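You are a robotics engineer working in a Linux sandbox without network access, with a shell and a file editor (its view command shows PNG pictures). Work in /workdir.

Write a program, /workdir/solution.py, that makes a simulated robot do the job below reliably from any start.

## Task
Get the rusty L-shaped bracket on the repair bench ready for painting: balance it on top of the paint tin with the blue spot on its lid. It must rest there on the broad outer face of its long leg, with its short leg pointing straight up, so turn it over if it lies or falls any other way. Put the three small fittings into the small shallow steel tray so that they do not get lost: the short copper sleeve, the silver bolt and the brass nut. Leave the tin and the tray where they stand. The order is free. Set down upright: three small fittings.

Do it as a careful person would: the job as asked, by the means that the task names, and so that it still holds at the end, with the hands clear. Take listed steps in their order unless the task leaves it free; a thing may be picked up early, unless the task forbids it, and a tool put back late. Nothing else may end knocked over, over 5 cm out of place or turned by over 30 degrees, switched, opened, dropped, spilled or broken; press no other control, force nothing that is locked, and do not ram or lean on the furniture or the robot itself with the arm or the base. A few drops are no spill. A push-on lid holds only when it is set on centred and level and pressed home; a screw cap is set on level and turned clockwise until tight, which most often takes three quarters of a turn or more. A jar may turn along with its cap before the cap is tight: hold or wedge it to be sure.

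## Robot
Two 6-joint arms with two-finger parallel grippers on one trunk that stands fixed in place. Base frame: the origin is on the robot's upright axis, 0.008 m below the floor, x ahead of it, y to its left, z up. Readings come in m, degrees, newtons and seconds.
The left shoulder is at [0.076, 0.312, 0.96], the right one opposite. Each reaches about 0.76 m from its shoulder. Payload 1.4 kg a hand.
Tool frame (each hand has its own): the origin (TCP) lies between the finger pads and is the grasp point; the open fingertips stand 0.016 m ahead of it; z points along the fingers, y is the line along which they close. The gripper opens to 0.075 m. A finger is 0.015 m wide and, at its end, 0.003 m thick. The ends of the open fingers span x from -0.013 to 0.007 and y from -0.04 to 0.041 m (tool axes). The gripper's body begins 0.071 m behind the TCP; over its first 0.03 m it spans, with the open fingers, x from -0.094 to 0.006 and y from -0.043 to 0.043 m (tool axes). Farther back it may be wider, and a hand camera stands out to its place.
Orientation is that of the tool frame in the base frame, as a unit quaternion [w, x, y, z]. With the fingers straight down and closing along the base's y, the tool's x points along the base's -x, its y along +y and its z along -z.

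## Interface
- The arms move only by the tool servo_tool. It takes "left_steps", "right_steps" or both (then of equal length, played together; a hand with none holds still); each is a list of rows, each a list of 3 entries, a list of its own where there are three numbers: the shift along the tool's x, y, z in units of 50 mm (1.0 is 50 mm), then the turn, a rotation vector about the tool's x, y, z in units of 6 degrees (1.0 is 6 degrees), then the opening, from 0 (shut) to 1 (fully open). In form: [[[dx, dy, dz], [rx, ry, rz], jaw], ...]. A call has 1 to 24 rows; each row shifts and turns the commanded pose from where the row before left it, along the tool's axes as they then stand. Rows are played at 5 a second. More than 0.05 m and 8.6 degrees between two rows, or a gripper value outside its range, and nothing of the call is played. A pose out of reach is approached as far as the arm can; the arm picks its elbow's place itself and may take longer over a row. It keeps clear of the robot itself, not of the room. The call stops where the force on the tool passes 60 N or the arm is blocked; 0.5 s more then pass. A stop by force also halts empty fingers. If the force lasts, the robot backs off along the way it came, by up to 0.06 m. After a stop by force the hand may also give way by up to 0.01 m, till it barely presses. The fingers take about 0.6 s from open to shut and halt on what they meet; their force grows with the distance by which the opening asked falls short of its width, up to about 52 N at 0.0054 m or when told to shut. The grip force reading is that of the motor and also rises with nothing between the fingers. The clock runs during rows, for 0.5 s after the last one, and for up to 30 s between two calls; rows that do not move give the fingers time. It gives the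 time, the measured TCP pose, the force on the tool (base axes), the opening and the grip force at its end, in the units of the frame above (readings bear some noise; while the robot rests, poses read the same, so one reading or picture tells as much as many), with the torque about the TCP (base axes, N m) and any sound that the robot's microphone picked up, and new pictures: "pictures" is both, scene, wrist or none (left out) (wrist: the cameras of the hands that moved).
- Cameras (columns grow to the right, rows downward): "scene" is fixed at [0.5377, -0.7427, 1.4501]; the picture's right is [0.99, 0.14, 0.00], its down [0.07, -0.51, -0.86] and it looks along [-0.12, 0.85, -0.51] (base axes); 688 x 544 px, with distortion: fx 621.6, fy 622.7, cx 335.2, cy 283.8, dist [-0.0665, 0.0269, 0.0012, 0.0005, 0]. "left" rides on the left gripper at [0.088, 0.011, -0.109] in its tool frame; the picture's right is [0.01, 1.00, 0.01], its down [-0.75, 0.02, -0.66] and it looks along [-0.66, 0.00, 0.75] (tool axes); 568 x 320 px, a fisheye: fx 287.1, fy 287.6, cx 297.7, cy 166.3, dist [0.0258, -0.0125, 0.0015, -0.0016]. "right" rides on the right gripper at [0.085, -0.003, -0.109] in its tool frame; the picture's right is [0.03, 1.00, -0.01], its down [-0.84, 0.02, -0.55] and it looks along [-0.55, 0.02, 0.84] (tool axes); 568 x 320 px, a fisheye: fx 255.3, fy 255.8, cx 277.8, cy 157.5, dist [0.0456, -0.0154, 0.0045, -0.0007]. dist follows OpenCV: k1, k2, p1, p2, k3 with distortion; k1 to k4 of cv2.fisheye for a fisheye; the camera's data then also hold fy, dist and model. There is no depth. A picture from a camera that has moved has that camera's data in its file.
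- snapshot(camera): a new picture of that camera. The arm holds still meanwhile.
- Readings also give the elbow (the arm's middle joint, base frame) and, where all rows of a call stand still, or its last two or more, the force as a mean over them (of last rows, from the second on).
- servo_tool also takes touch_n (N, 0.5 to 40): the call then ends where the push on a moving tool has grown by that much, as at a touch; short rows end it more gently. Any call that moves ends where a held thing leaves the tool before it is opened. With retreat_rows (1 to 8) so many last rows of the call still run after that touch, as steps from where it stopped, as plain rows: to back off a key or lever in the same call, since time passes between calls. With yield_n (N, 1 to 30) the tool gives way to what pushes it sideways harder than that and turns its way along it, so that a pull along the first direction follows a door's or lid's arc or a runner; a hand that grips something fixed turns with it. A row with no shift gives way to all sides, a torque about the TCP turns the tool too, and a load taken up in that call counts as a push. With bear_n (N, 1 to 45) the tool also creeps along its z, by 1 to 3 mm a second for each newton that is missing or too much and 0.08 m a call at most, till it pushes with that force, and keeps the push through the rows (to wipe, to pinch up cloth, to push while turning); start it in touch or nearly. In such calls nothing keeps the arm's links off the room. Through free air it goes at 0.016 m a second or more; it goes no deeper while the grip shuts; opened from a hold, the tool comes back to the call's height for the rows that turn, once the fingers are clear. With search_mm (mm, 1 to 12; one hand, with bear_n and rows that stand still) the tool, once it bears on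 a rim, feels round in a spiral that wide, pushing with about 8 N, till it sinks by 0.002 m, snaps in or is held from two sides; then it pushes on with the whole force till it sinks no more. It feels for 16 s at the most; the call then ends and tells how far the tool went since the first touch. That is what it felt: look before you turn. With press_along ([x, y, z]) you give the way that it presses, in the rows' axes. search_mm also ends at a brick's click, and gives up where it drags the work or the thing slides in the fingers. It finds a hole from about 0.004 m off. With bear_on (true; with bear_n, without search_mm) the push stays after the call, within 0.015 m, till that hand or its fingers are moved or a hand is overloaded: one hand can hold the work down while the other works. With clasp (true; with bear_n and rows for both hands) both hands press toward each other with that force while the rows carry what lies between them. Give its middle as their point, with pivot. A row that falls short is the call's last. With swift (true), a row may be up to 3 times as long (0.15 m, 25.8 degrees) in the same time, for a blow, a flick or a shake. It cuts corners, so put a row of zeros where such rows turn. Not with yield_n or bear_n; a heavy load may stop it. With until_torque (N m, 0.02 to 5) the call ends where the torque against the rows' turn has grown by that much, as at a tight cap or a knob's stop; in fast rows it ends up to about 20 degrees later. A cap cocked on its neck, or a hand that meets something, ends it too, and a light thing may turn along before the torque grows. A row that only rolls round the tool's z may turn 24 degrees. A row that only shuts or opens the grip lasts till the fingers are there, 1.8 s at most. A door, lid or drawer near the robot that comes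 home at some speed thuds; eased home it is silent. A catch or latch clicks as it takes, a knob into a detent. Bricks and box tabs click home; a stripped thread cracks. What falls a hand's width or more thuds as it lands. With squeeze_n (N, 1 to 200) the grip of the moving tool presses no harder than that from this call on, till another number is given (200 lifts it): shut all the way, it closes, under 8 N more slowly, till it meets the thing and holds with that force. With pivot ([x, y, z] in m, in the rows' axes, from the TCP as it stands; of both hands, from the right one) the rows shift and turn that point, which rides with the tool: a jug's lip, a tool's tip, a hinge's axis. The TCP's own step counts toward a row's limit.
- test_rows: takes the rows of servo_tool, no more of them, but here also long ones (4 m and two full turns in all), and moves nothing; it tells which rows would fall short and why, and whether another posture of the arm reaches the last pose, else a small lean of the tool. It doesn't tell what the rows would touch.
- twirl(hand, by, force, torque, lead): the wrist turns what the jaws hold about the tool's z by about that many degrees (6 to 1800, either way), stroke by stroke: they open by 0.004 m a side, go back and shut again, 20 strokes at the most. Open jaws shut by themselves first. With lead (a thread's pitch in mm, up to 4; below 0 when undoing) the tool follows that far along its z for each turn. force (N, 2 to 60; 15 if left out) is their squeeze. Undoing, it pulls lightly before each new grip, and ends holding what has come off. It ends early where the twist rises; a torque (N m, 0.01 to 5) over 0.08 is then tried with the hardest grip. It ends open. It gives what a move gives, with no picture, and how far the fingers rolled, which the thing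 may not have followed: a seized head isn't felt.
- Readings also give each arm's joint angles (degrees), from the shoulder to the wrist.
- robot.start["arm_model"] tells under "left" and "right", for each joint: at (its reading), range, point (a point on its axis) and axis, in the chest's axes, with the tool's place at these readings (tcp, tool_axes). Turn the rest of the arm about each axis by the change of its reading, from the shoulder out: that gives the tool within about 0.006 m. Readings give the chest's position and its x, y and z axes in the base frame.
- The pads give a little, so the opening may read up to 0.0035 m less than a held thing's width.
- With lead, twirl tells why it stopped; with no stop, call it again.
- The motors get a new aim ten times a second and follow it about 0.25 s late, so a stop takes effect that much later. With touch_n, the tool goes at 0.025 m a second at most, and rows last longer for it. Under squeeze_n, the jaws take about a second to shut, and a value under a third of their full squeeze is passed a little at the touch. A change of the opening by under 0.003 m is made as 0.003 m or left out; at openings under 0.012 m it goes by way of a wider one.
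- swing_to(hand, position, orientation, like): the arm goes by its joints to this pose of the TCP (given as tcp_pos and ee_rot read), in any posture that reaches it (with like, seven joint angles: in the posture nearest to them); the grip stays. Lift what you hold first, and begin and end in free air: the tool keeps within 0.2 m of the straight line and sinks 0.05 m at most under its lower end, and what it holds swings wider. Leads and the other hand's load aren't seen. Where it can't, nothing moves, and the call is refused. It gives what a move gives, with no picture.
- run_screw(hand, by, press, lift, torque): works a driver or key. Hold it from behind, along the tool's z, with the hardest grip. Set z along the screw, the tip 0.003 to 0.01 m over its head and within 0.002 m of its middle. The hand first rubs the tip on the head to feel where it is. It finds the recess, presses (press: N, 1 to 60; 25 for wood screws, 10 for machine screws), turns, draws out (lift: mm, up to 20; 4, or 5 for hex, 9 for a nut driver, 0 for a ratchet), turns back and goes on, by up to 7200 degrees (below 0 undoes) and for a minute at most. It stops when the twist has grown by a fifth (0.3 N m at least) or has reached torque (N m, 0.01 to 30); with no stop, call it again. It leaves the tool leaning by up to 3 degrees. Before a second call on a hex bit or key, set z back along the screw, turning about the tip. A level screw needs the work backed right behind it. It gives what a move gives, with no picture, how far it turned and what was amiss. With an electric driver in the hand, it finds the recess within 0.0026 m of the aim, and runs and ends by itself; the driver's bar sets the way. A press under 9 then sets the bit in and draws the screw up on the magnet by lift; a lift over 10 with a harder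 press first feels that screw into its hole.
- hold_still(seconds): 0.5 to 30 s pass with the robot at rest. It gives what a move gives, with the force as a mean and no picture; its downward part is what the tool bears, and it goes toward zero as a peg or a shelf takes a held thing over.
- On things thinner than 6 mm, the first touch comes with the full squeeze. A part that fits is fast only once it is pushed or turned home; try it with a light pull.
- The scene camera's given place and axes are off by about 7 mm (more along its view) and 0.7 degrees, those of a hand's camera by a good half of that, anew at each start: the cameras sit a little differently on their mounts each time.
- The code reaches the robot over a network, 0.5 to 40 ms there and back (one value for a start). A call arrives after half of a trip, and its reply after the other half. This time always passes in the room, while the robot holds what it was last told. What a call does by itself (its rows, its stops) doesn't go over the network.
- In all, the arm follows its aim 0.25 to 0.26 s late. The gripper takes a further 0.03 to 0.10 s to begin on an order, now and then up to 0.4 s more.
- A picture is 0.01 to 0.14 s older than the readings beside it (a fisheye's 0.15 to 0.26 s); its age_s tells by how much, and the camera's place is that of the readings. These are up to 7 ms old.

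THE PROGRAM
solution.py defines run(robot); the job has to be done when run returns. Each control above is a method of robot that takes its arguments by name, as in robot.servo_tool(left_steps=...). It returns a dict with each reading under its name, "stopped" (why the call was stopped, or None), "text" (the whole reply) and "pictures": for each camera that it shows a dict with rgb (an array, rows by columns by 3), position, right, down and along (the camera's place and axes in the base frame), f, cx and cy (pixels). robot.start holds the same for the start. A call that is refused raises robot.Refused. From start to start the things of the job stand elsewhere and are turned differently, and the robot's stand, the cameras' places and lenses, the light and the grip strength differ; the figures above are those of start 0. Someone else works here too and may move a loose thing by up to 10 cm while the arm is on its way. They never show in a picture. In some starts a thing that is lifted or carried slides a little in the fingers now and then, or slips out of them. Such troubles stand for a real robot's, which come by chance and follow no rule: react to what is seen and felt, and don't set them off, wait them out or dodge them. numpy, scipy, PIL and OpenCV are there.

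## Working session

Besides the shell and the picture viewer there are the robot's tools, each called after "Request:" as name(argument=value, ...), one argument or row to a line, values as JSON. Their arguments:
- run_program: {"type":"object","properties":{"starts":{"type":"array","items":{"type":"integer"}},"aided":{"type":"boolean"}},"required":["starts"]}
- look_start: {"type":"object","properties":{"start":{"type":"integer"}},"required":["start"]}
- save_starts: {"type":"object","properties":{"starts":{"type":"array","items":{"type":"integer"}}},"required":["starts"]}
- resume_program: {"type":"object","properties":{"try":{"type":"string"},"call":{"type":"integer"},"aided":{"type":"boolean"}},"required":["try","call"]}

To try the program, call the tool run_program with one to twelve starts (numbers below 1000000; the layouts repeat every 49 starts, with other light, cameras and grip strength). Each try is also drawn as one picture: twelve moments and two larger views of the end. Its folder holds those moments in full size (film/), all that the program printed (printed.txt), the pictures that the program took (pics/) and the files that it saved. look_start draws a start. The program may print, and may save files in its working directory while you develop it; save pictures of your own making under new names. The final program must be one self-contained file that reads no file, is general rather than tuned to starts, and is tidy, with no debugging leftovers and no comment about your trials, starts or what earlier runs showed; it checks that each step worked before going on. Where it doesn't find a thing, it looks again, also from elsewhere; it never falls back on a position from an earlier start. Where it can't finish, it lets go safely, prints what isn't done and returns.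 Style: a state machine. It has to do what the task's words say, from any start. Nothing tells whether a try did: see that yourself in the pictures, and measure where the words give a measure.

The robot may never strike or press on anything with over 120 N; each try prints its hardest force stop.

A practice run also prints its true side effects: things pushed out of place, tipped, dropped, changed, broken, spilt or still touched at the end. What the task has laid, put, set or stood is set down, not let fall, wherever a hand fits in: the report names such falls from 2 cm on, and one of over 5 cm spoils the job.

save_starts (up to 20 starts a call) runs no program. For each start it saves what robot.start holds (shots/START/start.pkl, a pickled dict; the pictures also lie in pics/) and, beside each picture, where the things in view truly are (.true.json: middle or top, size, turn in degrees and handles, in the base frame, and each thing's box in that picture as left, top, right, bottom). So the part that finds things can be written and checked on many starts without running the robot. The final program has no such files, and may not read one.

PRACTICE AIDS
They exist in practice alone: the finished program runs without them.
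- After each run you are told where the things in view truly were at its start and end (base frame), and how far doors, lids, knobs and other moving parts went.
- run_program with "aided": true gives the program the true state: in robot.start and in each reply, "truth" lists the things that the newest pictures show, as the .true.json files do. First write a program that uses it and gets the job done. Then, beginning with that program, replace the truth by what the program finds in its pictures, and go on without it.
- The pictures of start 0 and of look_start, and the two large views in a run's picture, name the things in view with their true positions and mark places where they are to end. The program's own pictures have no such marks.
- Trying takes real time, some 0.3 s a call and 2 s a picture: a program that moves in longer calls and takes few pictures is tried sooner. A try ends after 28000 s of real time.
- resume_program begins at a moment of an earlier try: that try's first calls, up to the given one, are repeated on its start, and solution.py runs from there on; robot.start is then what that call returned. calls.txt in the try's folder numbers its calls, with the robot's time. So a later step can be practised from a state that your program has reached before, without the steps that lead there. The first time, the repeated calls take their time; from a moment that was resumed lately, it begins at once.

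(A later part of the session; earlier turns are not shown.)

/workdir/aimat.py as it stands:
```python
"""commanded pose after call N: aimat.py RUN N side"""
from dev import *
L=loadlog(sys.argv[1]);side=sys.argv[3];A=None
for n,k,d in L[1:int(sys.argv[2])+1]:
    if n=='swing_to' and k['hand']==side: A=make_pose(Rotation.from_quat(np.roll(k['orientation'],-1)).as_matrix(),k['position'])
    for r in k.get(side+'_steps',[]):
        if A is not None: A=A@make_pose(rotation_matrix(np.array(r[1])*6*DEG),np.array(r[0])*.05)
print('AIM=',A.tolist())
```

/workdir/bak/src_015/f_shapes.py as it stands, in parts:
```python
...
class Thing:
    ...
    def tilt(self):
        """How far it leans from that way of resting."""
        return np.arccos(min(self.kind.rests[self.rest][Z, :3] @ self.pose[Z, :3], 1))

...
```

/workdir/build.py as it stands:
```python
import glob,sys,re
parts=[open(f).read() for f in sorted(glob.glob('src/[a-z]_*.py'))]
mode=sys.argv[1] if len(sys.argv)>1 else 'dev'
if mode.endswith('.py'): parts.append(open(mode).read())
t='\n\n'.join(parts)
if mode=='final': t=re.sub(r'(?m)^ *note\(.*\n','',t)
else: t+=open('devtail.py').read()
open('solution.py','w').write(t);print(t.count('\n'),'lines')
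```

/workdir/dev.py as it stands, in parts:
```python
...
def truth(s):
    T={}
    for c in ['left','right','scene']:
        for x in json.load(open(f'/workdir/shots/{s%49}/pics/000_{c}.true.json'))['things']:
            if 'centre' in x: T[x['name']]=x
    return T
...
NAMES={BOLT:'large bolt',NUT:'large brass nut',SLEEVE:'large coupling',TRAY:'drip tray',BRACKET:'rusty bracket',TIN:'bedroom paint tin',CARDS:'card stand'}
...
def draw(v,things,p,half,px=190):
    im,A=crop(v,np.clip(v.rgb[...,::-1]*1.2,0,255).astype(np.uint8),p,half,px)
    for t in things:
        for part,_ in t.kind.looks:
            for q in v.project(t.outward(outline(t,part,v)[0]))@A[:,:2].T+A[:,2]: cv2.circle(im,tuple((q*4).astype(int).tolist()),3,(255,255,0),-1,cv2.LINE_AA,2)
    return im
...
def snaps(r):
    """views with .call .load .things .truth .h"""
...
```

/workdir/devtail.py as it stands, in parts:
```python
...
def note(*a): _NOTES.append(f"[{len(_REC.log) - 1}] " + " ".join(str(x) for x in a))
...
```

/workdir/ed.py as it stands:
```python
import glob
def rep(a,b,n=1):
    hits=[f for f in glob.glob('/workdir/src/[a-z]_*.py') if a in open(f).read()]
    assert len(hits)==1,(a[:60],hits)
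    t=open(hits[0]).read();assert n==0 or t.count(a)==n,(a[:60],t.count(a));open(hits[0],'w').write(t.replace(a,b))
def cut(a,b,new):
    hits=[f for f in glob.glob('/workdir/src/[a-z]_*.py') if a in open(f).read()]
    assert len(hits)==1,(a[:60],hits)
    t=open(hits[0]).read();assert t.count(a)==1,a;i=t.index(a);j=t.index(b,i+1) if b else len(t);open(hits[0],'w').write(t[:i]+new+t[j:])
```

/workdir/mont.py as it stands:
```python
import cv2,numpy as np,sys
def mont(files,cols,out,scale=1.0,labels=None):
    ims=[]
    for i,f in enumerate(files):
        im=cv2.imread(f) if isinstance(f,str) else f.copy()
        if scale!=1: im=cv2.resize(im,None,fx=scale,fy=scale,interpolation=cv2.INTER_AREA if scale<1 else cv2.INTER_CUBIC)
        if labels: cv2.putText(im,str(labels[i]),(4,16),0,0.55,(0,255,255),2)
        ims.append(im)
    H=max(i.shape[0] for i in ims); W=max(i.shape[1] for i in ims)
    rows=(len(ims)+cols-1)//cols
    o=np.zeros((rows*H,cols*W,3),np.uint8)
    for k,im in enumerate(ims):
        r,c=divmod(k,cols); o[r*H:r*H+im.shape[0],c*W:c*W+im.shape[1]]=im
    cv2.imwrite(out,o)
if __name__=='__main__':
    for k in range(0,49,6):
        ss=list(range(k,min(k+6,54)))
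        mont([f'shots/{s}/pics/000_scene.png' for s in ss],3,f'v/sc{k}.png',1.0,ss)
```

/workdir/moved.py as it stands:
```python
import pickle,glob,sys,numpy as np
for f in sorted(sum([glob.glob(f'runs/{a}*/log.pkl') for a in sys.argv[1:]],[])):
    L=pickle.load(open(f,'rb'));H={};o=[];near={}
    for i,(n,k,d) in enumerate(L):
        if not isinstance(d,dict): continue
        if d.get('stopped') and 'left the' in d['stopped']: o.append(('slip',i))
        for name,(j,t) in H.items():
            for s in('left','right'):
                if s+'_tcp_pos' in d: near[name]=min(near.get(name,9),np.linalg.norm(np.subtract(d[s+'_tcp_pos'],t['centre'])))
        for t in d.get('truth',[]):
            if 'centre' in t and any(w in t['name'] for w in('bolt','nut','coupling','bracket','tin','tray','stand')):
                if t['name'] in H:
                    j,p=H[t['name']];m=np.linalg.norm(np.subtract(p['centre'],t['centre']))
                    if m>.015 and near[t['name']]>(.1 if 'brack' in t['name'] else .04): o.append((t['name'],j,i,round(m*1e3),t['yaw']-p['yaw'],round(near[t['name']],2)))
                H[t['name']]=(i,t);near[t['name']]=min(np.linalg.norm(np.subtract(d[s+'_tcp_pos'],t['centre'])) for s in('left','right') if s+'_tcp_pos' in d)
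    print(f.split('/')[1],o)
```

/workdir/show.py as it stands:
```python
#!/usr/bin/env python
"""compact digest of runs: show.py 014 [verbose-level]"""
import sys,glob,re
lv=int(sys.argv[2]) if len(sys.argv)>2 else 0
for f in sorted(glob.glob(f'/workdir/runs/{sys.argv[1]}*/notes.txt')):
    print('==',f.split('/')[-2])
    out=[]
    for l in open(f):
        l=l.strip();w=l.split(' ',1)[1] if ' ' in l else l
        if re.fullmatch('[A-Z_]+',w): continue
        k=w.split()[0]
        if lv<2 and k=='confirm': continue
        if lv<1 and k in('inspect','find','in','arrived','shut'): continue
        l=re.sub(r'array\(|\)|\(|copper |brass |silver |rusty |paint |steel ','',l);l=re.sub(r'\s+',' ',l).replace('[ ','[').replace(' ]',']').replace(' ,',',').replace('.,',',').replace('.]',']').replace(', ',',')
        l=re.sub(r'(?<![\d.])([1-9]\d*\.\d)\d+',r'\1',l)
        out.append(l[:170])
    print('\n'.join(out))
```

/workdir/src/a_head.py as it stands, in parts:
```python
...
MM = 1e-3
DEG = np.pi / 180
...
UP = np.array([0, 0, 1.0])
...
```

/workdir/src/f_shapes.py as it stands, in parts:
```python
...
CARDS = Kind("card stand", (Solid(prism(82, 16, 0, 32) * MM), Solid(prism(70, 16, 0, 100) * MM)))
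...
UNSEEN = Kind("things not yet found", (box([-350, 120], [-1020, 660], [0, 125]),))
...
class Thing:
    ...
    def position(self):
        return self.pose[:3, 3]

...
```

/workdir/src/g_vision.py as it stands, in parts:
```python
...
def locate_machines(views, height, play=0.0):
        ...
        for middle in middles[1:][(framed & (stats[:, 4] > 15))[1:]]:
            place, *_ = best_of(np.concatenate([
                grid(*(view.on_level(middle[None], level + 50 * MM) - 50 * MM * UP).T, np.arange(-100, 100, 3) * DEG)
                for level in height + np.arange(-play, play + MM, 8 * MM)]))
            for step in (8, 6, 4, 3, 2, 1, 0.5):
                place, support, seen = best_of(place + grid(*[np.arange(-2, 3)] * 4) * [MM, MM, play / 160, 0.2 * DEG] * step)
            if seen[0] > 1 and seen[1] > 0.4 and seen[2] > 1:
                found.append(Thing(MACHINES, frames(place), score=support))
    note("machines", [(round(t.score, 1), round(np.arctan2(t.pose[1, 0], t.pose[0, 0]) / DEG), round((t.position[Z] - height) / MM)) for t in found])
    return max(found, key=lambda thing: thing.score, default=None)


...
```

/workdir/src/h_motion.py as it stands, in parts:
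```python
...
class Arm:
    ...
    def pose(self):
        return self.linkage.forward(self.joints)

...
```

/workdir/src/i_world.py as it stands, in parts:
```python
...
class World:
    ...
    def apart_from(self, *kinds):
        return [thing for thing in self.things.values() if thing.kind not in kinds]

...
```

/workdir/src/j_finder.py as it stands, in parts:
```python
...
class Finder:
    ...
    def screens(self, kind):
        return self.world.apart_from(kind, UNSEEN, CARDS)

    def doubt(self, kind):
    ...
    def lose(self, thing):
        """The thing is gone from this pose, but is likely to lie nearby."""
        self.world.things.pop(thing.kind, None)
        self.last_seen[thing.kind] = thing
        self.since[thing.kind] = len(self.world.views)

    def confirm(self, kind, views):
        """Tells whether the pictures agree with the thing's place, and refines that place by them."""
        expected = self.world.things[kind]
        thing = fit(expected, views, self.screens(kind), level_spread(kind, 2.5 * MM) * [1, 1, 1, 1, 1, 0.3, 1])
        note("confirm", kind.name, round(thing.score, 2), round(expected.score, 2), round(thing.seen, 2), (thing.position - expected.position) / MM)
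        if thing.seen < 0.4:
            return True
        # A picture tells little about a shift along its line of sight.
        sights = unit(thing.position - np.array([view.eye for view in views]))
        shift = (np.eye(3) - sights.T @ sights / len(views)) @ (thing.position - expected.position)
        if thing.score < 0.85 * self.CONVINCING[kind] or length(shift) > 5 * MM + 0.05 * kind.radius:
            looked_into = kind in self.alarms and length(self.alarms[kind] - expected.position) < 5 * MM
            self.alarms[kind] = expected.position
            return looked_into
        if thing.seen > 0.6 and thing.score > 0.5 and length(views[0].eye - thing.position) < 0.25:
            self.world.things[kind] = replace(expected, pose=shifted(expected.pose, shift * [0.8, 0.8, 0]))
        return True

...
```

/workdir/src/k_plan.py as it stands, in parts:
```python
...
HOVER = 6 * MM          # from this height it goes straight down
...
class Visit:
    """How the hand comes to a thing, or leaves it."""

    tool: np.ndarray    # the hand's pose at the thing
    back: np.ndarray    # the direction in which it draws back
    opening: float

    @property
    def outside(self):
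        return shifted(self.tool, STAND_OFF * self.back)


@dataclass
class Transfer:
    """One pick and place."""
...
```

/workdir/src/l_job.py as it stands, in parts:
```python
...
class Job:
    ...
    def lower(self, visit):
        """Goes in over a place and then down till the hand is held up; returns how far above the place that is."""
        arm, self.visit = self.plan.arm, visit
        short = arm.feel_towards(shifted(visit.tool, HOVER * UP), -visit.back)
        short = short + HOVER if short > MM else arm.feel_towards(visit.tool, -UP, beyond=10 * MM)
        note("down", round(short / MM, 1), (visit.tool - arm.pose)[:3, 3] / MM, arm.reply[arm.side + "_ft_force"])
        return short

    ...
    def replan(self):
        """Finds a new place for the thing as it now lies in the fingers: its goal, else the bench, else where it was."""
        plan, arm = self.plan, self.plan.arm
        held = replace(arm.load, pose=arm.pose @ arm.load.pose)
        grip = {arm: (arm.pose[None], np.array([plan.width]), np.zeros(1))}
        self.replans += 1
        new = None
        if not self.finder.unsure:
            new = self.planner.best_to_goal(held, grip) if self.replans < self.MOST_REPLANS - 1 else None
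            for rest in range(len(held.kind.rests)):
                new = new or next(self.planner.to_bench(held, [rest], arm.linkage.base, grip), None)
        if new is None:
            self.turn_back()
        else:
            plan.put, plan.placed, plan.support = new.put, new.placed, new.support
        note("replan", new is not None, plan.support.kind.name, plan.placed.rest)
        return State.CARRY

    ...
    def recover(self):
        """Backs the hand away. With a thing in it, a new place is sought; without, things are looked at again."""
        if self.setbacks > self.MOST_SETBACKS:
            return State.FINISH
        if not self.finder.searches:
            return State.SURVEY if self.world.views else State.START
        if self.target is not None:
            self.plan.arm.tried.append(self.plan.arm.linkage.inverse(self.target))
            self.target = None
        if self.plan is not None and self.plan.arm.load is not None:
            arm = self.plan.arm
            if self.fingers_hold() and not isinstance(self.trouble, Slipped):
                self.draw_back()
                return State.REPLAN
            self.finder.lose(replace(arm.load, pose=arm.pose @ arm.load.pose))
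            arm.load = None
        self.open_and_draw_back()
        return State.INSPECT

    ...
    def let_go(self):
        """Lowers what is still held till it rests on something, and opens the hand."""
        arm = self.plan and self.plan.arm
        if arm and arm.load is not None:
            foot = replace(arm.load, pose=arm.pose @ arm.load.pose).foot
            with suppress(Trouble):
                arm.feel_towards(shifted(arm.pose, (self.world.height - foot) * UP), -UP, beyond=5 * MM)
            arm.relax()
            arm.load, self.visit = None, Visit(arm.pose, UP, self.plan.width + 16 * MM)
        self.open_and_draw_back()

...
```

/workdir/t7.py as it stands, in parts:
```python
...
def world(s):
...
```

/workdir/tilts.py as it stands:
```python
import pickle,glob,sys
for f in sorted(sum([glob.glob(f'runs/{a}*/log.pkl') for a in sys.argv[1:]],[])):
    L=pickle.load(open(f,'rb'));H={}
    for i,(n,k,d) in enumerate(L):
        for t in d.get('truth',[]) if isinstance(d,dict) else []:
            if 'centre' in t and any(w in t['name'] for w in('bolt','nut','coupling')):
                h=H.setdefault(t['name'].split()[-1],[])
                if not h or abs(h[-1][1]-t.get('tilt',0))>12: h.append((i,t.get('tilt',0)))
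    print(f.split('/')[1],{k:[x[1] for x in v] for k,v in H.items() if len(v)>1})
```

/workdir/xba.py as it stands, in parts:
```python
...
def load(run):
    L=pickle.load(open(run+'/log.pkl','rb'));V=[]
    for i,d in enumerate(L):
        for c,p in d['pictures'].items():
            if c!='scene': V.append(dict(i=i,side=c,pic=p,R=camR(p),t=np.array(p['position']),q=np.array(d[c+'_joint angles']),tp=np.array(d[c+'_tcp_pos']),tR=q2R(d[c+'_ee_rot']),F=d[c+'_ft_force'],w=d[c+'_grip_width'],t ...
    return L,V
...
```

View /workdir/v/a.png

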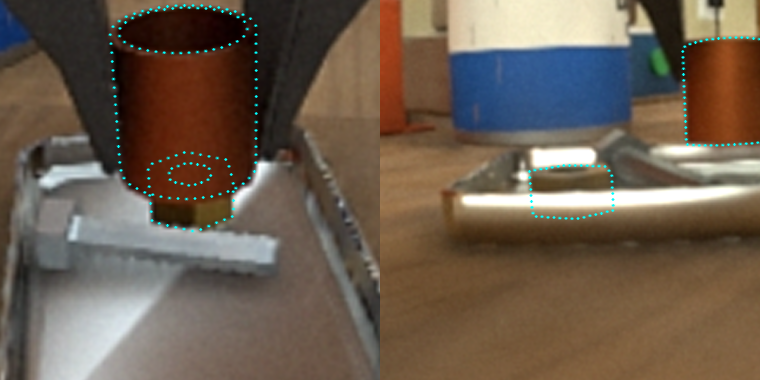

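```bash
cd /workdir && cat > te.py <<'EOF'
from ed import *
rep('short = short + HOVER if short > MM else','short = short + HOVER if short > 3 * MM else')
rep('''        return self.world.apart_from(kind, UNSEEN, CARDS)
''','''        return self.world.apart_from(kind, UNSEEN, CARDS) + [arm.held for arm in self.world.arms if arm.load]
''')
rep('''    @property
    def droop(self):''','''    @property
    def held(self):
        """The load where it now is; self.load has its pose in the tool frame."""
        return replace(self.load, pose=self.pose @ self.load.pose)

    @property
    def droop(self):''')
rep('''        held = replace(arm.load, pose=arm.pose @ arm.load.pose)
''','')
rep('''        """Finds a new place for the thing as it now lies in the fingers: its goal, else the bench, else where it was."""
        plan, arm = self.plan, self.plan.arm
''','''        """Finds a new place for the thing as it now lies in the fingers: its goal, else the bench, else where it was."""
        plan, arm, held = self.plan, self.plan.arm, self.plan.arm.held
''')
rep('self.finder.lose(replace(arm.load, pose=arm.pose @ arm.load.pose))','self.finder.lose(arm.held)')
rep('''            foot = replace(arm.load, pose=arm.pose @ arm.load.pose).foot
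''','')
rep('(self.world.height - foot) * UP','(self.world.height - arm.held.foot) * UP')
rep('if thing.score < 0.85 * self.CONVINCING[kind] or','if thing.score < min(thing.seen + 0.1, 0.85) * self.CONVINCING[kind] or')
rep('''    note("machines", [(round(t.score, 1), round(np.arctan2(t.pose[1, 0], t.pose[0, 0]) / DEG), round((t.position[Z] - height) / MM)) for t in found])''','''    note("machines", len(found), [(round(t.score, 1), round(np.arctan2(t.pose[1, 0], t.pose[0, 0]) / DEG), round((t.position[Z] - height) / MM)) for t in found[:1]])''')
EOF
python te.py; python build.py dev; cp -r src bak/src_024
```

```text
2248 lines
```

Request:
run_program(
  starts=[14,40,23,24,25,26,29,30],
  aided=true,
)

```text
start 14: the program ran to its end; ended at 730 s after 336 calls; force stops 0; side effects: none; picture: runs/024_start14/film.png
truly, at the start (base frame, m): rusty bracket middle [0.617, -0.153, 0.93], turned 51.0 degrees; bedroom paint tin middle [0.478, -0.011, 0.961], turned -115.0 degrees; large bolt middle [0.575, 0.076, 0.906], turned -112.0 degrees; drip tray top [0.476, 0.237, 0.904], turned 69.0 degrees; large brass nut middle [0.586, 0.303, 0.905], turned -113.0 degrees; large coupling middle [0.724, 0.198, 0.913], turned -143.0 degrees; drip tray middle [0.476, 0.237, 0.907], turned 69.0 degrees; expired card middle [0.561, 0.519, 0.953], turned -127.0 degrees; card stand middle [0.593, 0.495, 0.915], turned -127.0 degrees; expired card middle [0.581, 0.504, 0.953], turned -127.0 degrees; expired card middle [0.601, 0.49, 0.953], turned -127.0 degrees; expired card middle [0.625, 0.471, 0.953], turned -127.0 degrees; ultrasonic cleaner start button middle [0.718, -0.296, 0.94], slid to -0.0 (shut 0.0, open 0.004)
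truly, at the end (base frame, m): rusty bracket middle [0.475, 0.006, 1.052], turned 113.0 degrees; bedroom paint tin middle [0.478, -0.011, 0.961], turned -115.0 degrees; large bolt middle [0.491, 0.259, 0.91], turned -20.0 degrees; drip tray top [0.476, 0.236, 0.904], turned 69.0 degrees; large brass nut middle [0.492, 0.229, 0.909], turned -111.0 degrees; large coupling middle [0.462, 0.22, 0.916], turned -130.0 degrees; expired card middle [0.561, 0.519, 0.953], turned -127.0 degrees; expired card middle [0.581, 0.504, 0.953], turned -127.0 degrees; expired card middle [0.601, 0.49, 0.953], turned -127.0 degrees; wire wheel middle [0.583, -0.644, 1.05], turned to 0.0 degrees (shut 0.0, open 360.0); drip tray middle [0.476, 0.236, 0.907], turned 69.0 degrees; card stand middle [0.593, 0.495, 0.915], turned -127.0 degrees; expired card middle [0.625, 0.471, 0.953], turned -127.0 degrees; wire wheel switch middle [0.488, -0.784, 0.945], turned to -0.0 degrees (shut 0.0, open 50.0)
truly, parts that move: ultrasonic cleaner start button slides from 0 (shut) to 4 (open) mm: -0 at the start, -0 to -0 on the way, -0 at the end; wire wheel turns from 0 (shut) to 360 (open) degrees: 0 at the start, 0 to 0 on the way, 0 at the end; wire wheel switch turns from 0 (shut) to 50 (open) degrees: -0 at the start, -0 to -0 on the way, -0 at the end; paint shaker door turns from 0 (shut) to 110 (open) degrees: 0 at the start, 0 to 0 on the way, 0 at the end; shredder switch turns from 0 (shut) to 50 (open) degrees: 0 at the start, 0 to 0 on the way, 0 at the end; paint shaker start button slides from 0 (shut) to 4 (open) mm: -0 at the start, -0 to -0 on the way, -0 at the end; paint shaker clamp slides from 0 (shut) to 36 (open) mm: 0 at the start, 0 to 0 on the way, 0 at the end; paint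 shaker cradle turns from -12 (shut) to 12 (open) degrees: 0 at the start, 0 to 0 on the way, 0 at the end
CARRY: the silver bolt is not where it was
Done: the bracket rests on the tin and the fittings are in the tray.

start 40: the program ran to its end; ended at 931 s after 438 calls; force stops 0; side effects: none; picture: runs/024_start40/film.png
truly, at the start (base frame, m): rusty bracket middle [0.644, -0.174, 0.939], turned -5.0 degrees; bedroom paint tin middle [0.738, -0.041, 0.97], turned 68.0 degrees; large bolt middle [0.771, 0.131, 0.915], turned 118.0 degrees; drip tray top [0.535, 0.196, 0.913], turned -94.0 degrees; large brass nut middle [0.517, 0.326, 0.914], turned -146.0 degrees; large coupling middle [0.796, 0.197, 0.921], turned 74.0 degrees; drip tray middle [0.535, 0.196, 0.916], turned -94.0 degrees; wire wheel switch middle [0.556, -0.624, 0.954], turned to -0.0 degrees (shut 0.0, open 50.0); wire wheel middle [0.654, -0.487, 1.059], turned to 0.0 degrees (shut 0.0, open 360.0); card stand middle [0.613, 0.68, 0.924], turned -124.0 degrees; paint shaker start button middle [0.812, 0.188, 0.959], slid to -0.0 (shut 0.0, open 0.004); expired card middle [0.646, 0.658, 0.962], turned -124.0 degrees; expired card middle [0.621, 0.675, 0.962], turned -124.0 degrees; expired card middle [0.6, 0.689, 0.962], turned -124.0 degrees; expired card middle [0.58, 0.703, 0.962], turned -124.0 degrees
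truly, at the end (base frame, m): rusty bracket middle [0.746, -0.038, 1.061], turned 41.0 degrees; bedroom paint tin middle [0.738, -0.041, 0.97], turned 68.0 degrees; large bolt middle [0.547, 0.224, 0.923], turned 177.0 degrees; drip tray top [0.536, 0.195, 0.913], turned -95.0 degrees; large brass nut middle [0.552, 0.192, 0.917], turned -153.0 degrees; large coupling middle [0.53, 0.175, 0.924], turned 91.0 degrees; wire wheel switch middle [0.556, -0.624, 0.954], turned to -0.0 degrees (shut 0.0, open 50.0); wire wheel middle [0.654, -0.487, 1.059], turned to 0.0 degrees (shut 0.0, open 360.0); expired card middle [0.58, 0.703, 0.962], turned -124.0 degrees; drip tray middle [0.536, 0.195, 0.916], turned -95.0 degrees; expired card middle [0.6, 0.689, 0.962], turned -124.0 degrees; expired card middle [0.621, 0.675, 0.962], turned -124.0 degrees; card stand middle [0.613, 0.68, 0.924], turned -124.0 degrees; expired card middle [0.646, 0.658, 0.962], turned -124.0 degrees
truly, parts that move: wire wheel switch turns from 0 (shut) to 50 (open) degrees: -0 at the start, -0 to -0 on the way, -0 at the end; wire wheel turns from 0 (shut) to 360 (open) degrees: 0 at the start, 0 to 0 on the way, 0 at the end; paint shaker start button slides from 0 (shut) to 4 (open) mm: -0 at the start, -0 to -0 on the way, -0 at the end; paint shaker door turns from 0 (shut) to 110 (open) degrees: 0 at the start, 0 to 0 on the way, 0 at the end; shredder switch turns from 0 (shut) to 50 (open) degrees: 0 at the start, 0 to 0 on the way, 0 at the end; paint shaker clamp slides from 0 (shut) to 36 (open) mm: 0 at the start, 0 to 0 on the way, 0 at the end; ultrasonic cleaner start button slides from 0 (shut) to 4 (open) mm: -0 at the start, -0 to -0 on the way, -0 at the end; paint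 shaker cradle turns from -12 (shut) to 12 (open) degrees: 0 at the start, 0 to 0 on the way, 0 at the end
CARRY: the silver bolt is not where it was
APPROACH: the copper sleeve is not where it was
Done: the bracket rests on the tin and the fittings are in the tray.

start 23: the program ran to its end; ended at 546 s after 246 calls; force stops 0; side effects: none; picture: runs/024_start23/film.png
truly, at the start (base frame, m): rusty bracket middle [0.591, -0.28, 0.929], turned 80.0 degrees; bedroom paint tin middle [0.422, -0.064, 0.96], turned -46.0 degrees; large bolt middle [0.595, -0.015, 0.905], turned 121.0 degrees; drip tray top [0.442, 0.245, 0.903], turned -103.0 degrees; large brass nut middle [0.646, 0.285, 0.904], turned 173.0 degrees; large coupling middle [0.546, 0.348, 0.912], turned -97.0 degrees; drip tray middle [0.442, 0.245, 0.906], turned -103.0 degrees; expired card middle [0.526, 0.496, 0.952], turned -139.0 degrees; expired card middle [0.506, 0.519, 0.952], turned -139.0 degrees; expired card middle [0.49, 0.538, 0.952], turned -139.0 degrees; expired card middle [0.474, 0.557, 0.952], turned -139.0 degrees; card stand middle [0.5, 0.526, 0.914], turned -139.0 degrees; wire wheel middle [0.514, -0.635, 1.049], turned to 0.0 degrees (shut 0.0, open 360.0); wire wheel switch middle [0.412, -0.77, 0.944], turned to -0.0 degrees (shut 0.0, open 50.0); paint shaker door middle [0.696, 0.11, 1.104], turned to 0.0 degrees (shut 0.0, open 110.0); shredder switch middle [0.751, 0.402, 1.057], turned to 0.0 degrees (shut 0.0, open 50.0)
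truly, at the end (base frame, m): rusty bracket middle [0.417, -0.048, 1.051], turned 114.0 degrees; bedroom paint tin middle [0.422, -0.064, 0.96], turned -46.0 degrees; large bolt middle [0.456, 0.256, 0.909], turned -117.0 degrees; drip tray top [0.442, 0.245, 0.903], turned -103.0 degrees; large brass nut middle [0.426, 0.227, 0.908], turned -163.0 degrees; large coupling middle [0.439, 0.267, 0.916], turned -89.0 degrees; expired card middle [0.474, 0.557, 0.952], turned -139.0 degrees; expired card middle [0.49, 0.538, 0.952], turned -139.0 degrees; expired card middle [0.506, 0.519, 0.952], turned -139.0 degrees; expired card middle [0.526, 0.496, 0.952], turned -139.0 degrees; card stand middle [0.5, 0.526, 0.914], turned -139.0 degrees; wire wheel middle [0.514, -0.635, 1.049], turned to 0.0 degrees (shut 0.0, open 360.0); drip tray middle [0.442, 0.245, 0.906], turned -103.0 degrees; wire wheel switch middle [0.412, -0.77, 0.944], turned to -0.0 degrees (shut 0.0, open 50.0); ultrasonic cleaner start button middle [0.665, -0.293, 0.939], slid to -0.0 (shut 0.0, open 0.004); shredder switch middle [0.751, 0.402, 1.057], turned to 0.0 degrees (shut 0.0, open 50.0)
truly, parts that move: wire wheel turns from 0 (shut) to 360 (open) degrees: 0 at the start, 0 to 0 on the way, 0 at the end; wire wheel switch turns from 0 (shut) to 50 (open) degrees: -0 at the start, -0 to -0 on the way, -0 at the end; paint shaker door turns from 0 (shut) to 110 (open) degrees: 0 at the start, 0 to 0 on the way, 0 at the end; shredder switch turns from 0 (shut) to 50 (open) degrees: 0 at the start, 0 to 0 on the way, 0 at the end; ultrasonic cleaner start button slides from 0 (shut) to 4 (open) mm: -0 at the start, -0 to -0 on the way, -0 at the end; paint shaker start button slides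 from 0 (shut) to 4 (open) mm: -0 at the start, -0 to -0 on the way, -0 at the end; paint shaker clamp slides from 0 (shut) to 36 (open) mm: 0 at the start, 0 to 0 on the way, 0 at the end; paint shaker cradle turns from -12 (shut) to 12 (open) degrees: 0 at the start, 0 to 0 on the way, 0 at the end
Done: the bracket rests on the tin and the fittings are in the tray.

start 24: the program ran to its end; ended at 574 s after 269 calls; force stops 0; side effects: none; picture: runs/024_start24/film.png
truly, at the start (base frame, m): rusty bracket middle [0.455, -0.306, 0.937], turned -133.0 degrees; bedroom paint tin middle [0.554, -0.138, 0.968], turned -162.0 degrees; large bolt middle [0.601, 0.055, 0.913], turned 133.0 degrees; drip tray top [0.445, 0.008, 0.911], turned 116.0 degrees; large brass nut middle [0.623, 0.207, 0.912], turned 47.0 degrees; large coupling middle [0.666, 0.245, 0.919], turned -169.0 degrees; expired card middle [0.423, 0.363, 0.96], turned -31.0 degrees; expired card middle [0.436, 0.384, 0.96], turned -31.0 degrees; expired card middle [0.448, 0.405, 0.96], turned -31.0 degrees; expired card middle [0.464, 0.431, 0.96], turned -31.0 degrees; card stand middle [0.443, 0.397, 0.922], turned -31.0 degrees; lid middle [0.495, 0.78, 1.011], turned -119.0 degrees; drip tray middle [0.445, 0.008, 0.914], turned 116.0 degrees; empty jar middle [0.495, 0.78, 0.951], turned -119.0 degrees; ultrasonic cleaner start button middle [0.706, -0.393, 0.947], slid to -0.0 (shut 0.0, open 0.004)
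truly, at the end (base frame, m): rusty bracket middle [0.551, -0.153, 1.059], turned -117.0 degrees; bedroom paint tin middle [0.554, -0.138, 0.968], turned -162.0 degrees; large bolt middle [0.445, 0.009, 0.917], turned -154.0 degrees; drip tray top [0.446, 0.008, 0.911], turned 116.0 degrees; large brass nut middle [0.436, 0.029, 0.915], turned -17.0 degrees; large coupling middle [0.46, -0.017, 0.923], turned 103.0 degrees; expired card middle [0.436, 0.384, 0.96], turned -31.0 degrees; expired card middle [0.423, 0.363, 0.96], turned -31.0 degrees; expired card middle [0.448, 0.405, 0.96], turned -31.0 degrees; expired card middle [0.464, 0.431, 0.96], turned -31.0 degrees; card stand middle [0.443, 0.397, 0.922], turned -31.0 degrees; shredder switch middle [0.693, 0.307, 1.065], turned to 0.0 degrees (shut 0.0, open 50.0); wire wheel middle [0.605, -0.752, 1.057], turned to 0.0 degrees (shut 0.0, open 360.0)
truly, parts that move: ultrasonic cleaner start button slides from 0 (shut) to 4 (open) mm: -0 at the start, -0 to -0 on the way, -0 at the end; shredder switch turns from 0 (shut) to 50 (open) degrees: 0 at the start, 0 to 0 on the way, 0 at the end; wire wheel turns from 0 (shut) to 360 (open) degrees: 0 at the start, 0 to 0 on the way, 0 at the end; paint shaker door turns from 0 (shut) to 110 (open) degrees: 0 at the start, 0 to 0 on the way, 0 at the end; paint shaker start button slides from 0 (shut) to 4 (open) mm: -0 at the start, -0 to -0 on the way, -0 at the end; paint shaker clamp slides from 0 (shut) to 36 (open) mm: 0 at the start, 0 to 0 on the way, 0 at the end; paint shaker cradle turns from -12 (shut) to 12 (open) degrees: 0 at the start, 0 to 0 on the way, 0 at the end; wire wheel switch turns from 0 (shut) to 50 (open) degrees: -0 at the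 start, -0 to -0 on the way, -0 at the end
Done: the bracket rests on the tin and the fittings are in the tray.

start 25: the program ran to its end; ended at 571 s after 254 calls; force stops 0; side effects: none; picture: runs/024_start25/film.png
truly, at the start (base frame, m): rusty bracket middle [0.496, -0.245, 0.933], turned 119.0 degrees; bedroom paint tin middle [0.577, -0.065, 0.964], turned -11.0 degrees; large bolt middle [0.551, 0.045, 0.909], turned -129.0 degrees; drip tray top [0.421, 0.063, 0.907], turned 149.0 degrees; large brass nut middle [0.528, 0.288, 0.908], turned 164.0 degrees; large coupling middle [0.57, 0.12, 0.916], turned -42.0 degrees; expired card middle [0.48, 0.524, 0.956], turned -48.0 degrees; expired card middle [0.498, 0.54, 0.956], turned -48.0 degrees; expired card middle [0.517, 0.556, 0.956], turned -48.0 degrees; card stand middle [0.51, 0.55, 0.918], turned -48.0 degrees; drip tray middle [0.421, 0.063, 0.91], turned 149.0 degrees; wire wheel middle [0.621, -0.515, 1.053], turned to 0.0 degrees (shut 0.0, open 360.0); ultrasonic cleaner start button middle [0.71, -0.153, 0.943], slid to -0.0 (shut 0.0, open 0.004); shredder switch middle [0.671, 0.546, 1.061], turned to 0.0 degrees (shut 0.0, open 50.0); wire wheel switch middle [0.545, -0.666, 0.948], turned to -0.0 degrees (shut 0.0, open 50.0)
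truly, at the end (base frame, m): rusty bracket middle [0.573, -0.052, 1.055], turned 101.0 degrees; bedroom paint tin middle [0.577, -0.065, 0.964], turned -11.0 degrees; large bolt middle [0.423, 0.062, 0.913], turned -119.0 degrees; drip tray top [0.417, 0.065, 0.907], turned 149.0 degrees; large brass nut middle [0.442, 0.048, 0.912], turned 119.0 degrees; large coupling middle [0.401, 0.074, 0.92], turned -45.0 degrees; expired card middle [0.48, 0.524, 0.956], turned -48.0 degrees; expired card middle [0.498, 0.54, 0.956], turned -48.0 degrees; expired card middle [0.517, 0.556, 0.956], turned -48.0 degrees; wire wheel middle [0.621, -0.515, 1.053], turned to 0.0 degrees (shut 0.0, open 360.0); wire wheel switch middle [0.545, -0.666, 0.948], turned to -0.0 degrees (shut 0.0, open 50.0); shredder switch middle [0.671, 0.546, 1.061], turned to 0.0 degrees (shut 0.0, open 50.0); paint shaker door middle [0.67, 0.249, 1.108], turned to 0.0 degrees (shut 0.0, open 110.0)
truly, parts that move: wire wheel turns from 0 (shut) to 360 (open) degrees: 0 at the start, 0 to 0 on the way, 0 at the end; ultrasonic cleaner start button slides from 0 (shut) to 4 (open) mm: -0 at the start, -0 to -0 on the way, -0 at the end; shredder switch turns from 0 (shut) to 50 (open) degrees: 0 at the start, 0 to 0 on the way, 0 at the end; wire wheel switch turns from 0 (shut) to 50 (open) degrees: -0 at the start, -0 to -0 on the way, -0 at the end; paint shaker door turns from 0 (shut) to 110 (open) degrees: 0 at the start, 0 to 0 on the way, 0 at the end; paint shaker start button slides from 0 (shut) to 4 (open) mm: -0 at the start, -0 to -0 on the way, -0 at the end; paint shaker cradle turns from -12 (shut) to 12 (open) degrees: 0 at the start, 0 to 0 on the way, 0 at the end; paint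 shaker clamp slides from 0 (shut) to 36 (open) mm: 0 at the start, 0 to 0 on the way, 0 at the end
Done: the bracket rests on the tin and the fittings are in the tray.

start 26: the program ran to its end; ended at 565 s after 252 calls; force stops 0; side effects: none; picture: runs/024_start26/film.png
truly, at the start (base frame, m): rusty bracket middle [0.587, -0.176, 0.937], turned -64.0 degrees; bedroom paint tin middle [0.599, 0.066, 0.968], turned -83.0 degrees; large bolt middle [0.6, 0.255, 0.913], turned -144.0 degrees; drip tray top [0.437, 0.212, 0.911], turned 127.0 degrees; large brass nut middle [0.603, 0.36, 0.912], turned 76.0 degrees; large coupling middle [0.602, 0.415, 0.92], turned -82.0 degrees; expired card middle [0.448, 0.554, 0.96], turned -85.0 degrees; expired card middle [0.473, 0.556, 0.96], turned -85.0 degrees; expired card middle [0.497, 0.558, 0.96], turned -85.0 degrees; card stand middle [0.488, 0.557, 0.922], turned -85.0 degrees; expired card middle [0.528, 0.56, 0.96], turned -85.0 degrees; drip tray middle [0.437, 0.212, 0.914], turned 127.0 degrees; wire wheel middle [0.597, -0.499, 1.057], turned to 0.0 degrees (shut 0.0, open 360.0); wire wheel switch middle [0.512, -0.646, 0.952], turned to -0.0 degrees (shut 0.0, open 50.0); ultrasonic cleaner start button middle [0.704, -0.142, 0.947], slid to -0.0 (shut 0.0, open 0.004)
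truly, at the end (base frame, m): rusty bracket middle [0.613, 0.062, 1.059], turned -36.0 degrees; bedroom paint tin middle [0.599, 0.066, 0.968], turned -83.0 degrees; large bolt middle [0.429, 0.215, 0.917], turned -142.0 degrees; drip tray top [0.431, 0.217, 0.911], turned 128.0 degrees; large brass nut middle [0.422, 0.232, 0.916], turned 35.0 degrees; large coupling middle [0.45, 0.198, 0.924], turned -106.0 degrees; expired card middle [0.448, 0.554, 0.96], turned -85.0 degrees; expired card middle [0.473, 0.556, 0.96], turned -85.0 degrees; expired card middle [0.497, 0.558, 0.96], turned -85.0 degrees; card stand middle [0.488, 0.557, 0.922], turned -85.0 degrees; expired card middle [0.528, 0.56, 0.96], turned -85.0 degrees; wire wheel middle [0.597, -0.499, 1.057], turned to 0.0 degrees (shut 0.0, open 360.0); wire wheel switch middle [0.512, -0.646, 0.952], turned to -0.0 degrees (shut 0.0, open 50.0); drip tray middle [0.431, 0.217, 0.914], turned 128.0 degrees; shredder switch middle [0.702, 0.559, 1.065], turned to 0.0 degrees (shut 0.0, open 50.0); paint shaker door middle [0.684, 0.262, 1.112], turned to 0.0 degrees (shut 0.0, open 110.0)
truly, parts that move: wire wheel turns from 0 (shut) to 360 (open) degrees: 0 at the start, 0 to 0 on the way, 0 at the end; wire wheel switch turns from 0 (shut) to 50 (open) degrees: -0 at the start, -0 to -0 on the way, -0 at the end; ultrasonic cleaner start button slides from 0 (shut) to 4 (open) mm: -0 at the start, -0 to -0 on the way, -0 at the end; shredder switch turns from 0 (shut) to 50 (open) degrees: 0 at the start, 0 to 0 on the way, 0 at the end; paint shaker door turns from 0 (shut) to 110 (open) degrees: 0 at the start, 0 to 0 on the way, 0 at the end; paint shaker start button slides from 0 (shut)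 to 4 (open) mm: -0 at the start, -0 to -0 on the way, -0 at the end; paint shaker clamp slides from 0 (shut) to 36 (open) mm: 0 at the start, 0 to 0 on the way, 0 at the end; paint shaker cradle turns from -12 (shut) to 12 (open) degrees: 0 at the start, 0 to 0 on the way, 0 at the end
Done: the bracket rests on the tin and the fittings are in the tray.

start 29: the program ran to its end; ended at 601 s after 258 calls; force stops 0; side effects: none; picture: runs/024_start29/film.png
truly, at the start (base frame, m): rusty bracket middle [0.692, -0.216, 0.924], turned -171.0 degrees; bedroom paint tin middle [0.524, -0.192, 0.955], turned 53.0 degrees; large bolt middle [0.687, 0.182, 0.9], turned -71.0 degrees; drip tray top [0.505, 0.072, 0.898], turned -81.0 degrees; large brass nut middle [0.658, 0.267, 0.899], turned -102.0 degrees; large coupling middle [0.567, 0.284, 0.907], turned 154.0 degrees; drip tray middle [0.505, 0.072, 0.901], turned -81.0 degrees; wire wheel switch middle [0.512, -0.561, 0.939], turned to -0.0 degrees (shut 0.0, open 50.0); wire wheel middle [0.607, -0.421, 1.044], turned to 0.0 degrees (shut 0.0, open 360.0); paint shaker start button middle [0.747, 0.258, 0.944], slid to -0.0 (shut 0.0, open 0.004)
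truly, at the end (base frame, m): rusty bracket middle [0.52, -0.195, 1.046], turned -166.0 degrees; bedroom paint tin middle [0.524, -0.192, 0.955], turned 53.0 degrees; large bolt middle [0.532, 0.076, 0.904], turned -79.0 degrees; drip tray top [0.506, 0.072, 0.898], turned -81.0 degrees; large brass nut middle [0.506, 0.083, 0.903], turned -79.0 degrees; large coupling middle [0.507, 0.043, 0.911], turned 119.0 degrees; wire wheel switch middle [0.512, -0.561, 0.939], turned to -0.0 degrees (shut 0.0, open 50.0); wire wheel middle [0.607, -0.421, 1.044], turned to 0.0 degrees (shut 0.0, open 360.0)
truly, parts that move: wire wheel switch turns from 0 (shut) to 50 (open) degrees: -0 at the start, -0 to -0 on the way, -0 at the end; wire wheel turns from 0 (shut) to 360 (open) degrees: 0 at the start, 0 to 0 on the way, 0 at the end; paint shaker start button slides from 0 (shut) to 4 (open) mm: -0 at the start, -0 to -0 on the way, -0 at the end; paint shaker door turns from 0 (shut) to 110 (open) degrees: 0 at the start, 0 to 0 on the way, 0 at the end; shredder switch turns from 0 (shut) to 50 (open) degrees: 0 at the start, 0 to 0 on the way, 0 at the end; ultrasonic cleaner start button slides from 0 (shut) to 4 (open) mm: -0 at the start, -0 to -0 on the way, -0 at the end; paint shaker clamp slides from 0 (shut) to 36 (open) mm: 0 at the start, 0 to 0 on the way, 0 at the end; paint shaker cradle turns from -12 (shut) to 12 (open) degrees: 0 at the start, 0 to 0 on the way, 0 at the end
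Done: the bracket rests on the tin and the fittings are in the tray.

start 30: the program ran to its end; ended at 603 s after 277 calls; force stops 0; side effects: none; picture: runs/024_start30/film.png
truly, at the start (base frame, m): rusty bracket middle [0.558, -0.378, 0.921], turned -25.0 degrees; bedroom paint tin middle [0.589, -0.231, 0.952], turned -134.0 degrees; large bolt middle [0.591, -0.132, 0.897], turned 21.0 degrees; drip tray top [0.594, 0.014, 0.895], turned 68.0 degrees; large brass nut middle [0.535, 0.233, 0.896], turned -67.0 degrees; large coupling middle [0.434, 0.151, 0.903], turned 30.0 degrees; wire wheel middle [0.561, -0.529, 1.041], turned to 0.0 degrees (shut 0.0, open 360.0); wire wheel switch middle [0.469, -0.671, 0.936], turned to -0.0 degrees (shut 0.0, open 50.0); expired card middle [0.526, 0.575, 0.944], turned -91.0 degrees; expired card middle [0.55, 0.575, 0.944], turned -91.0 degrees; card stand middle [0.565, 0.574, 0.906], turned -91.0 degrees; expired card middle [0.575, 0.574, 0.944], turned -91.0 degrees; drip tray middle [0.594, 0.014, 0.898], turned 68.0 degrees; expired card middle [0.605, 0.573, 0.944], turned -91.0 degrees; paint shaker start button middle [0.688, 0.152, 0.941], slid to -0.0 (shut 0.0, open 0.004); ultrasonic cleaner start button middle [0.687, -0.178, 0.931], slid to -0.0 (shut 0.0, open 0.004)
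truly, at the end (base frame, m): rusty bracket middle [0.597, -0.242, 1.043], turned -67.0 degrees; bedroom paint tin middle [0.589, -0.231, 0.952], turned -134.0 degrees; large bolt middle [0.601, -0.005, 0.901], turned 52.0 degrees; drip tray top [0.593, 0.014, 0.895], turned 68.0 degrees; large brass nut middle [0.598, 0.035, 0.9], turned -73.0 degrees; large coupling middle [0.576, 0.003, 0.907], turned 29.0 degrees; wire wheel middle [0.561, -0.529, 1.041], turned to 0.0 degrees (shut 0.0, open 360.0); expired card middle [0.526, 0.575, 0.944], turned -91.0 degrees; expired card middle [0.55, 0.575, 0.944], turned -91.0 degrees; wire wheel switch middle [0.469, -0.671, 0.936], turned to -0.0 degrees (shut 0.0, open 50.0); expired card middle [0.575, 0.574, 0.944], turned -91.0 degrees; card stand middle [0.565, 0.574, 0.906], turned -91.0 degrees; expired card middle [0.605, 0.573, 0.944], turned -91.0 degrees; shredder switch middle [0.721, 0.522, 1.049], turned to 0.0 degrees (shut 0.0, open 50.0)
truly, parts that move: wire wheel turns from 0 (shut) to 360 (open) degrees: 0 at the start, 0 to 0 on the way, 0 at the end; wire wheel switch turns from 0 (shut) to 50 (open) degrees: -0 at the start, -0 to -0 on the way, -0 at the end; paint shaker start button slides from 0 (shut) to 4 (open) mm: -0 at the start, -0 to -0 on the way, -0 at the end; ultrasonic cleaner start button slides from 0 (shut) to 4 (open) mm: -0 at the start, -0 to -0 on the way, -0 at the end; shredder switch turns from 0 (shut) to 50 (open) degrees: 0 at the start, 0 to 0 on the way, 0 at the end; paint shaker door turns from 0 (shut) to 110 (open) degrees: 0 at the start, 0 to 0 on the way, 0 at the end; paint shaker clamp slides from 0 (shut) to 36 (open) mm: 0 at the start, 0 to 0 on the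 way, 0 at the end; paint shaker cradle turns from -12 (shut) to 12 (open) degrees: 0 at the start, 0 to 0 on the way, 0 at the end
GRIP: the fingers did not meet the rusty bracket as they should
Done: the bracket rests on the tin and the fittings are in the tray.
```

```bash
cd /workdir && for s in 14 40 23 24 25 26 29 30; do python tilts.py 024_start$s; python moved.py 024_start$s; done;  python show.py 024_start40 1 | cut -c1-150 | grep -E "bolt|TROUBLE|replan|down|plan"
```

```text
024_start14 {}
024_start14 []
024_start40 {'bolt': [4, 17]}
024_start40 [('large coupling', 345, 346, 92, -1.0, np.float64(0.06))]
024_start23 {'bolt': [4, 25, 12]}
024_start23 [('large bolt', 96, 97, 149, 53.0, np.float64(0.05))]
024_start24 {}
024_start24 []
024_start25 {'bolt': [4, 24, 4]}
024_start25 []
024_start26 {}
024_start26 []
024_start29 {}
024_start29 [('large coupling', 62, 63, 65, 0.0, np.float64(0.06))]
024_start30 {}
024_start30 []
[43] find bolt [0.71,0,[0.77,0.122,0.916],0.56,0,[0.771,0.122,0.916],0.56,0,[0.771,0.123,0.916]]
[73] inspect bolt [0.59,0,0.59,0,0.59,0,0.42,0] [1.0,0.98,[0.771,0.123,0.916],[-0.491,1.3,0]]
[73] plan nut 0 tray left 4.4 w 20 [[3,18,104,19,1,1],46,0.0,[-14,27,90,24,-6,-7],46,0.0]
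[104] down -1.2 [-1.1 0.147 1.2] [0.8,-0.3,1.8]
[111] plan bracket 0 tin right 8.8 w 29 [[21,15,115,-17,24,11],55,0.0,[12,47,38,30,-26,-11],55,0.0]
[145] down -0.6 [-0.377 0.319 0.562] [7.6,2.4,3.0]
[153] plan bolt 0 drag left 3.2 w 0 [[-11,68,42,6,-3,-91],0,-0.9,[-7,46,84,-14,1,-90],0,-0.9]
[170] down 0.3 [-0.613 0.574 -0.349] [2.0,-0.5,1.5]
[183] inspect bolt [0.55,0,0.47,0,0.47,0,0.45,0] [1.0,0.98,[0.704,0.165,0.917],[6.7,-6.3,0.22]]
[183] plan bolt 0 tray left 12.5 w 9 [[-5,66,28,41,33,49],35,0.28,[-24,20,107,4,-25,-0],19,0.28]
[207] in hand bolt 0.13 0.62 0.3 [7.0 0.4 -4.7] [1.5 -2.3 2.2]
[212] in hand bolt 0.6 0.64 0.29 [-0.775 0.444 0.198] [-1.0 -0.996 0.383]
[212] replan True tray 0
[216] in hand bolt 0.59 0.58 0.23 [-0.544 0.395 -0.836] [-1.0 -1.3 -0.057]
[236] down 3.5 [-0.683 -0.745 -3.4] [5.0,-1.8,4.4]
[243] inspect bolt [0.49,0,0.49,0,0.43,0,0.36,0] [0.92,1.0,[0.549,0.217,0.92],[10.7,-3.3,0.145]]
[243] plan sleeve 0 drag left 11.4 w 0 [[-9,70,41,-1,10,94],0,0.94,[-9,63,56,-8,10,94],0,0.94]
[259] down 2.0 [-0.054 -0.003 -1.9] [-5.3,1.2,1.5]
[272] plan sleeve 0 drag left 4.2 w 0 [[-12,70,40,3,-31,-103],0,-0.94,[-12,53,74,-13,-32,-103],0,-0.94]
[288] down 1.8 [-0.802 -0.589 -1.8] [6.7,-1.7,1.1]
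[300] plan sleeve 0 tray left 6.3 w 22 [[-6,65,32,28,12,8],48,0.0,[-16,13,117,-6,-3,-2],38,0.0]
[320] TROUBLE the bolt is not where it was
[320] replan False machines 0
[332] down -1.8 [1.0 0.506 1.7] [-4.7,0.8,-0.2]
[344] inspect bolt [0.37,0,0.37,0] [0.99,0.981,[0.544,0.221,0.919],[-4.2,3.3,0]]
[344] plan sleeve 0 tray left 7.2 w 22 [[-6,67,28,30,12,8],48,0.0,[-22,16,112,1,-27,-20],38,0.0]
[349] TROUBLE the sleeve is not where it was
[366] plan sleeve 0 drag left 2.7 w 0 [[2,67,43,8,30,105],0,0.91,[2,51,73,-6,30,105],0,0.91]
[383] down -0.6 [-0.039 0.208 0.607] [2.9,0.5,0.7]
[394] plan sleeve 0 tray left 4.9 w 22 [[-3,59,42,23,-9,-6],48,0.0,[-25,19,107,7,-34,-27],38,0.0]
[424] down 0.1 [-1.3 0.466 -0.052] [1.4,-1.6,3.6]
```

```bash
cd /workdir && cat > t33.py <<'EOF'
"""t33.py RUN:KIND:call,call ... crops with believed outlines"""
from dev import *
ims=[];lb=[]
for a in sys.argv[1:]:
    r,k,cs=a.split(':');k=globals()[k];V=snaps(r)
    for c in map(int,cs.split(',')):
        i=max(i for i,v in enumerate(V) if v.call<=c);v=V[i];n=V[min(i+1,len(V)-1)]
        t=v.load if v.load is not None and v.load.kind is k else n.things.get(k) or v.things[k]
        ims.append(draw(v,[t],t.position,k.radius+.025,300));lb.append(f'{r[9:]}:{v.call} t{v.truth.get(NAMES[k],{}).get("tilt")}')
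mont(ims,4,'v/a.png',1,lb)
EOF
python show.py 024_start23 1 | cut -c1-150 | grep -E "bolt|TROUBLE|replan|down" | head -9; python show.py 024_start14 2 | cut -c1-150 | grep -E "bolt|TROUBLE|replan" | tail -9;  python t33.py 024_start40:BOLT:207,216,243,320,344,437 024_start23:BOLT:97,120
```

```text
[43] find bolt [0.62,0,[0.581,-0.013,0.904],0.48,0,[0.58,-0.013,0.904],0.48,0,[0.58,-0.013,0.904]]
[75] inspect bolt [0.61,0,0.61,0,0.46,0,0.44,0] [1.0,0.98,[0.58,-0.013,0.91],[-0.152,-0.44,0]]
[75] plan bolt 0 tray left 16.5 w 9 [[-20,46,68,23,39,14],25,-0.28,[-29,9,118,39,-54,-92],25,-0.28]
[95] in hand bolt 0.53 0.58 0.22 [-0.776 0.579 4.2] [-4.6 -1.9 -0.981]
[99] in hand bolt 0.48 0.48 0.19 [1.3 -0.063 -1.3] [-1.3 -5.1 -2.0]
[109] down 1.0 [-0.875 -0.153 -0.968] [-1.2,-0.5,1.6]
[116] inspect bolt [0.5,0,0.5,0,0.42,0,0.42,0] [1.0,0.983,[0.439,0.261,0.914],[4.2,3.1,0]]
[146] down 1.3 [-1.7 0.252 -1.3] [1.0,0.4,3.1]
[187] down -0.9 [-1.2 0.504 0.922] [2.3,1.0,4.8]
[192] in hand bolt 0.39 0.41 0.48 [4.6 0.45 -3.7] [-0.771 6.4 2.8]
[212] inspect bolt [0.35,0,0.2,0] [1.0,0.98,[0.484,0.255,0.904],[-4,1.1,-4.0]]
[260] confirm bolt 0.15 0.35 0.56 [3.3 2.7 0]
[260] TROUBLE the bolt is not where it was
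[260] replan False machines 0
[288] inspect bolt [0.38,0,0.38,0] [1.0,0.988,[0.49,0.258,0.905],[6.5,2.8,0]]
[309] confirm bolt 0.28 0.38 0.64 [11.0 -0.836 0]
[328] confirm bolt 0.43 0.38 0.76 [3.9 -3.2 0]
[334] confirm bolt 0.64 0.38 0.92 [3.5 0.876 0]
```

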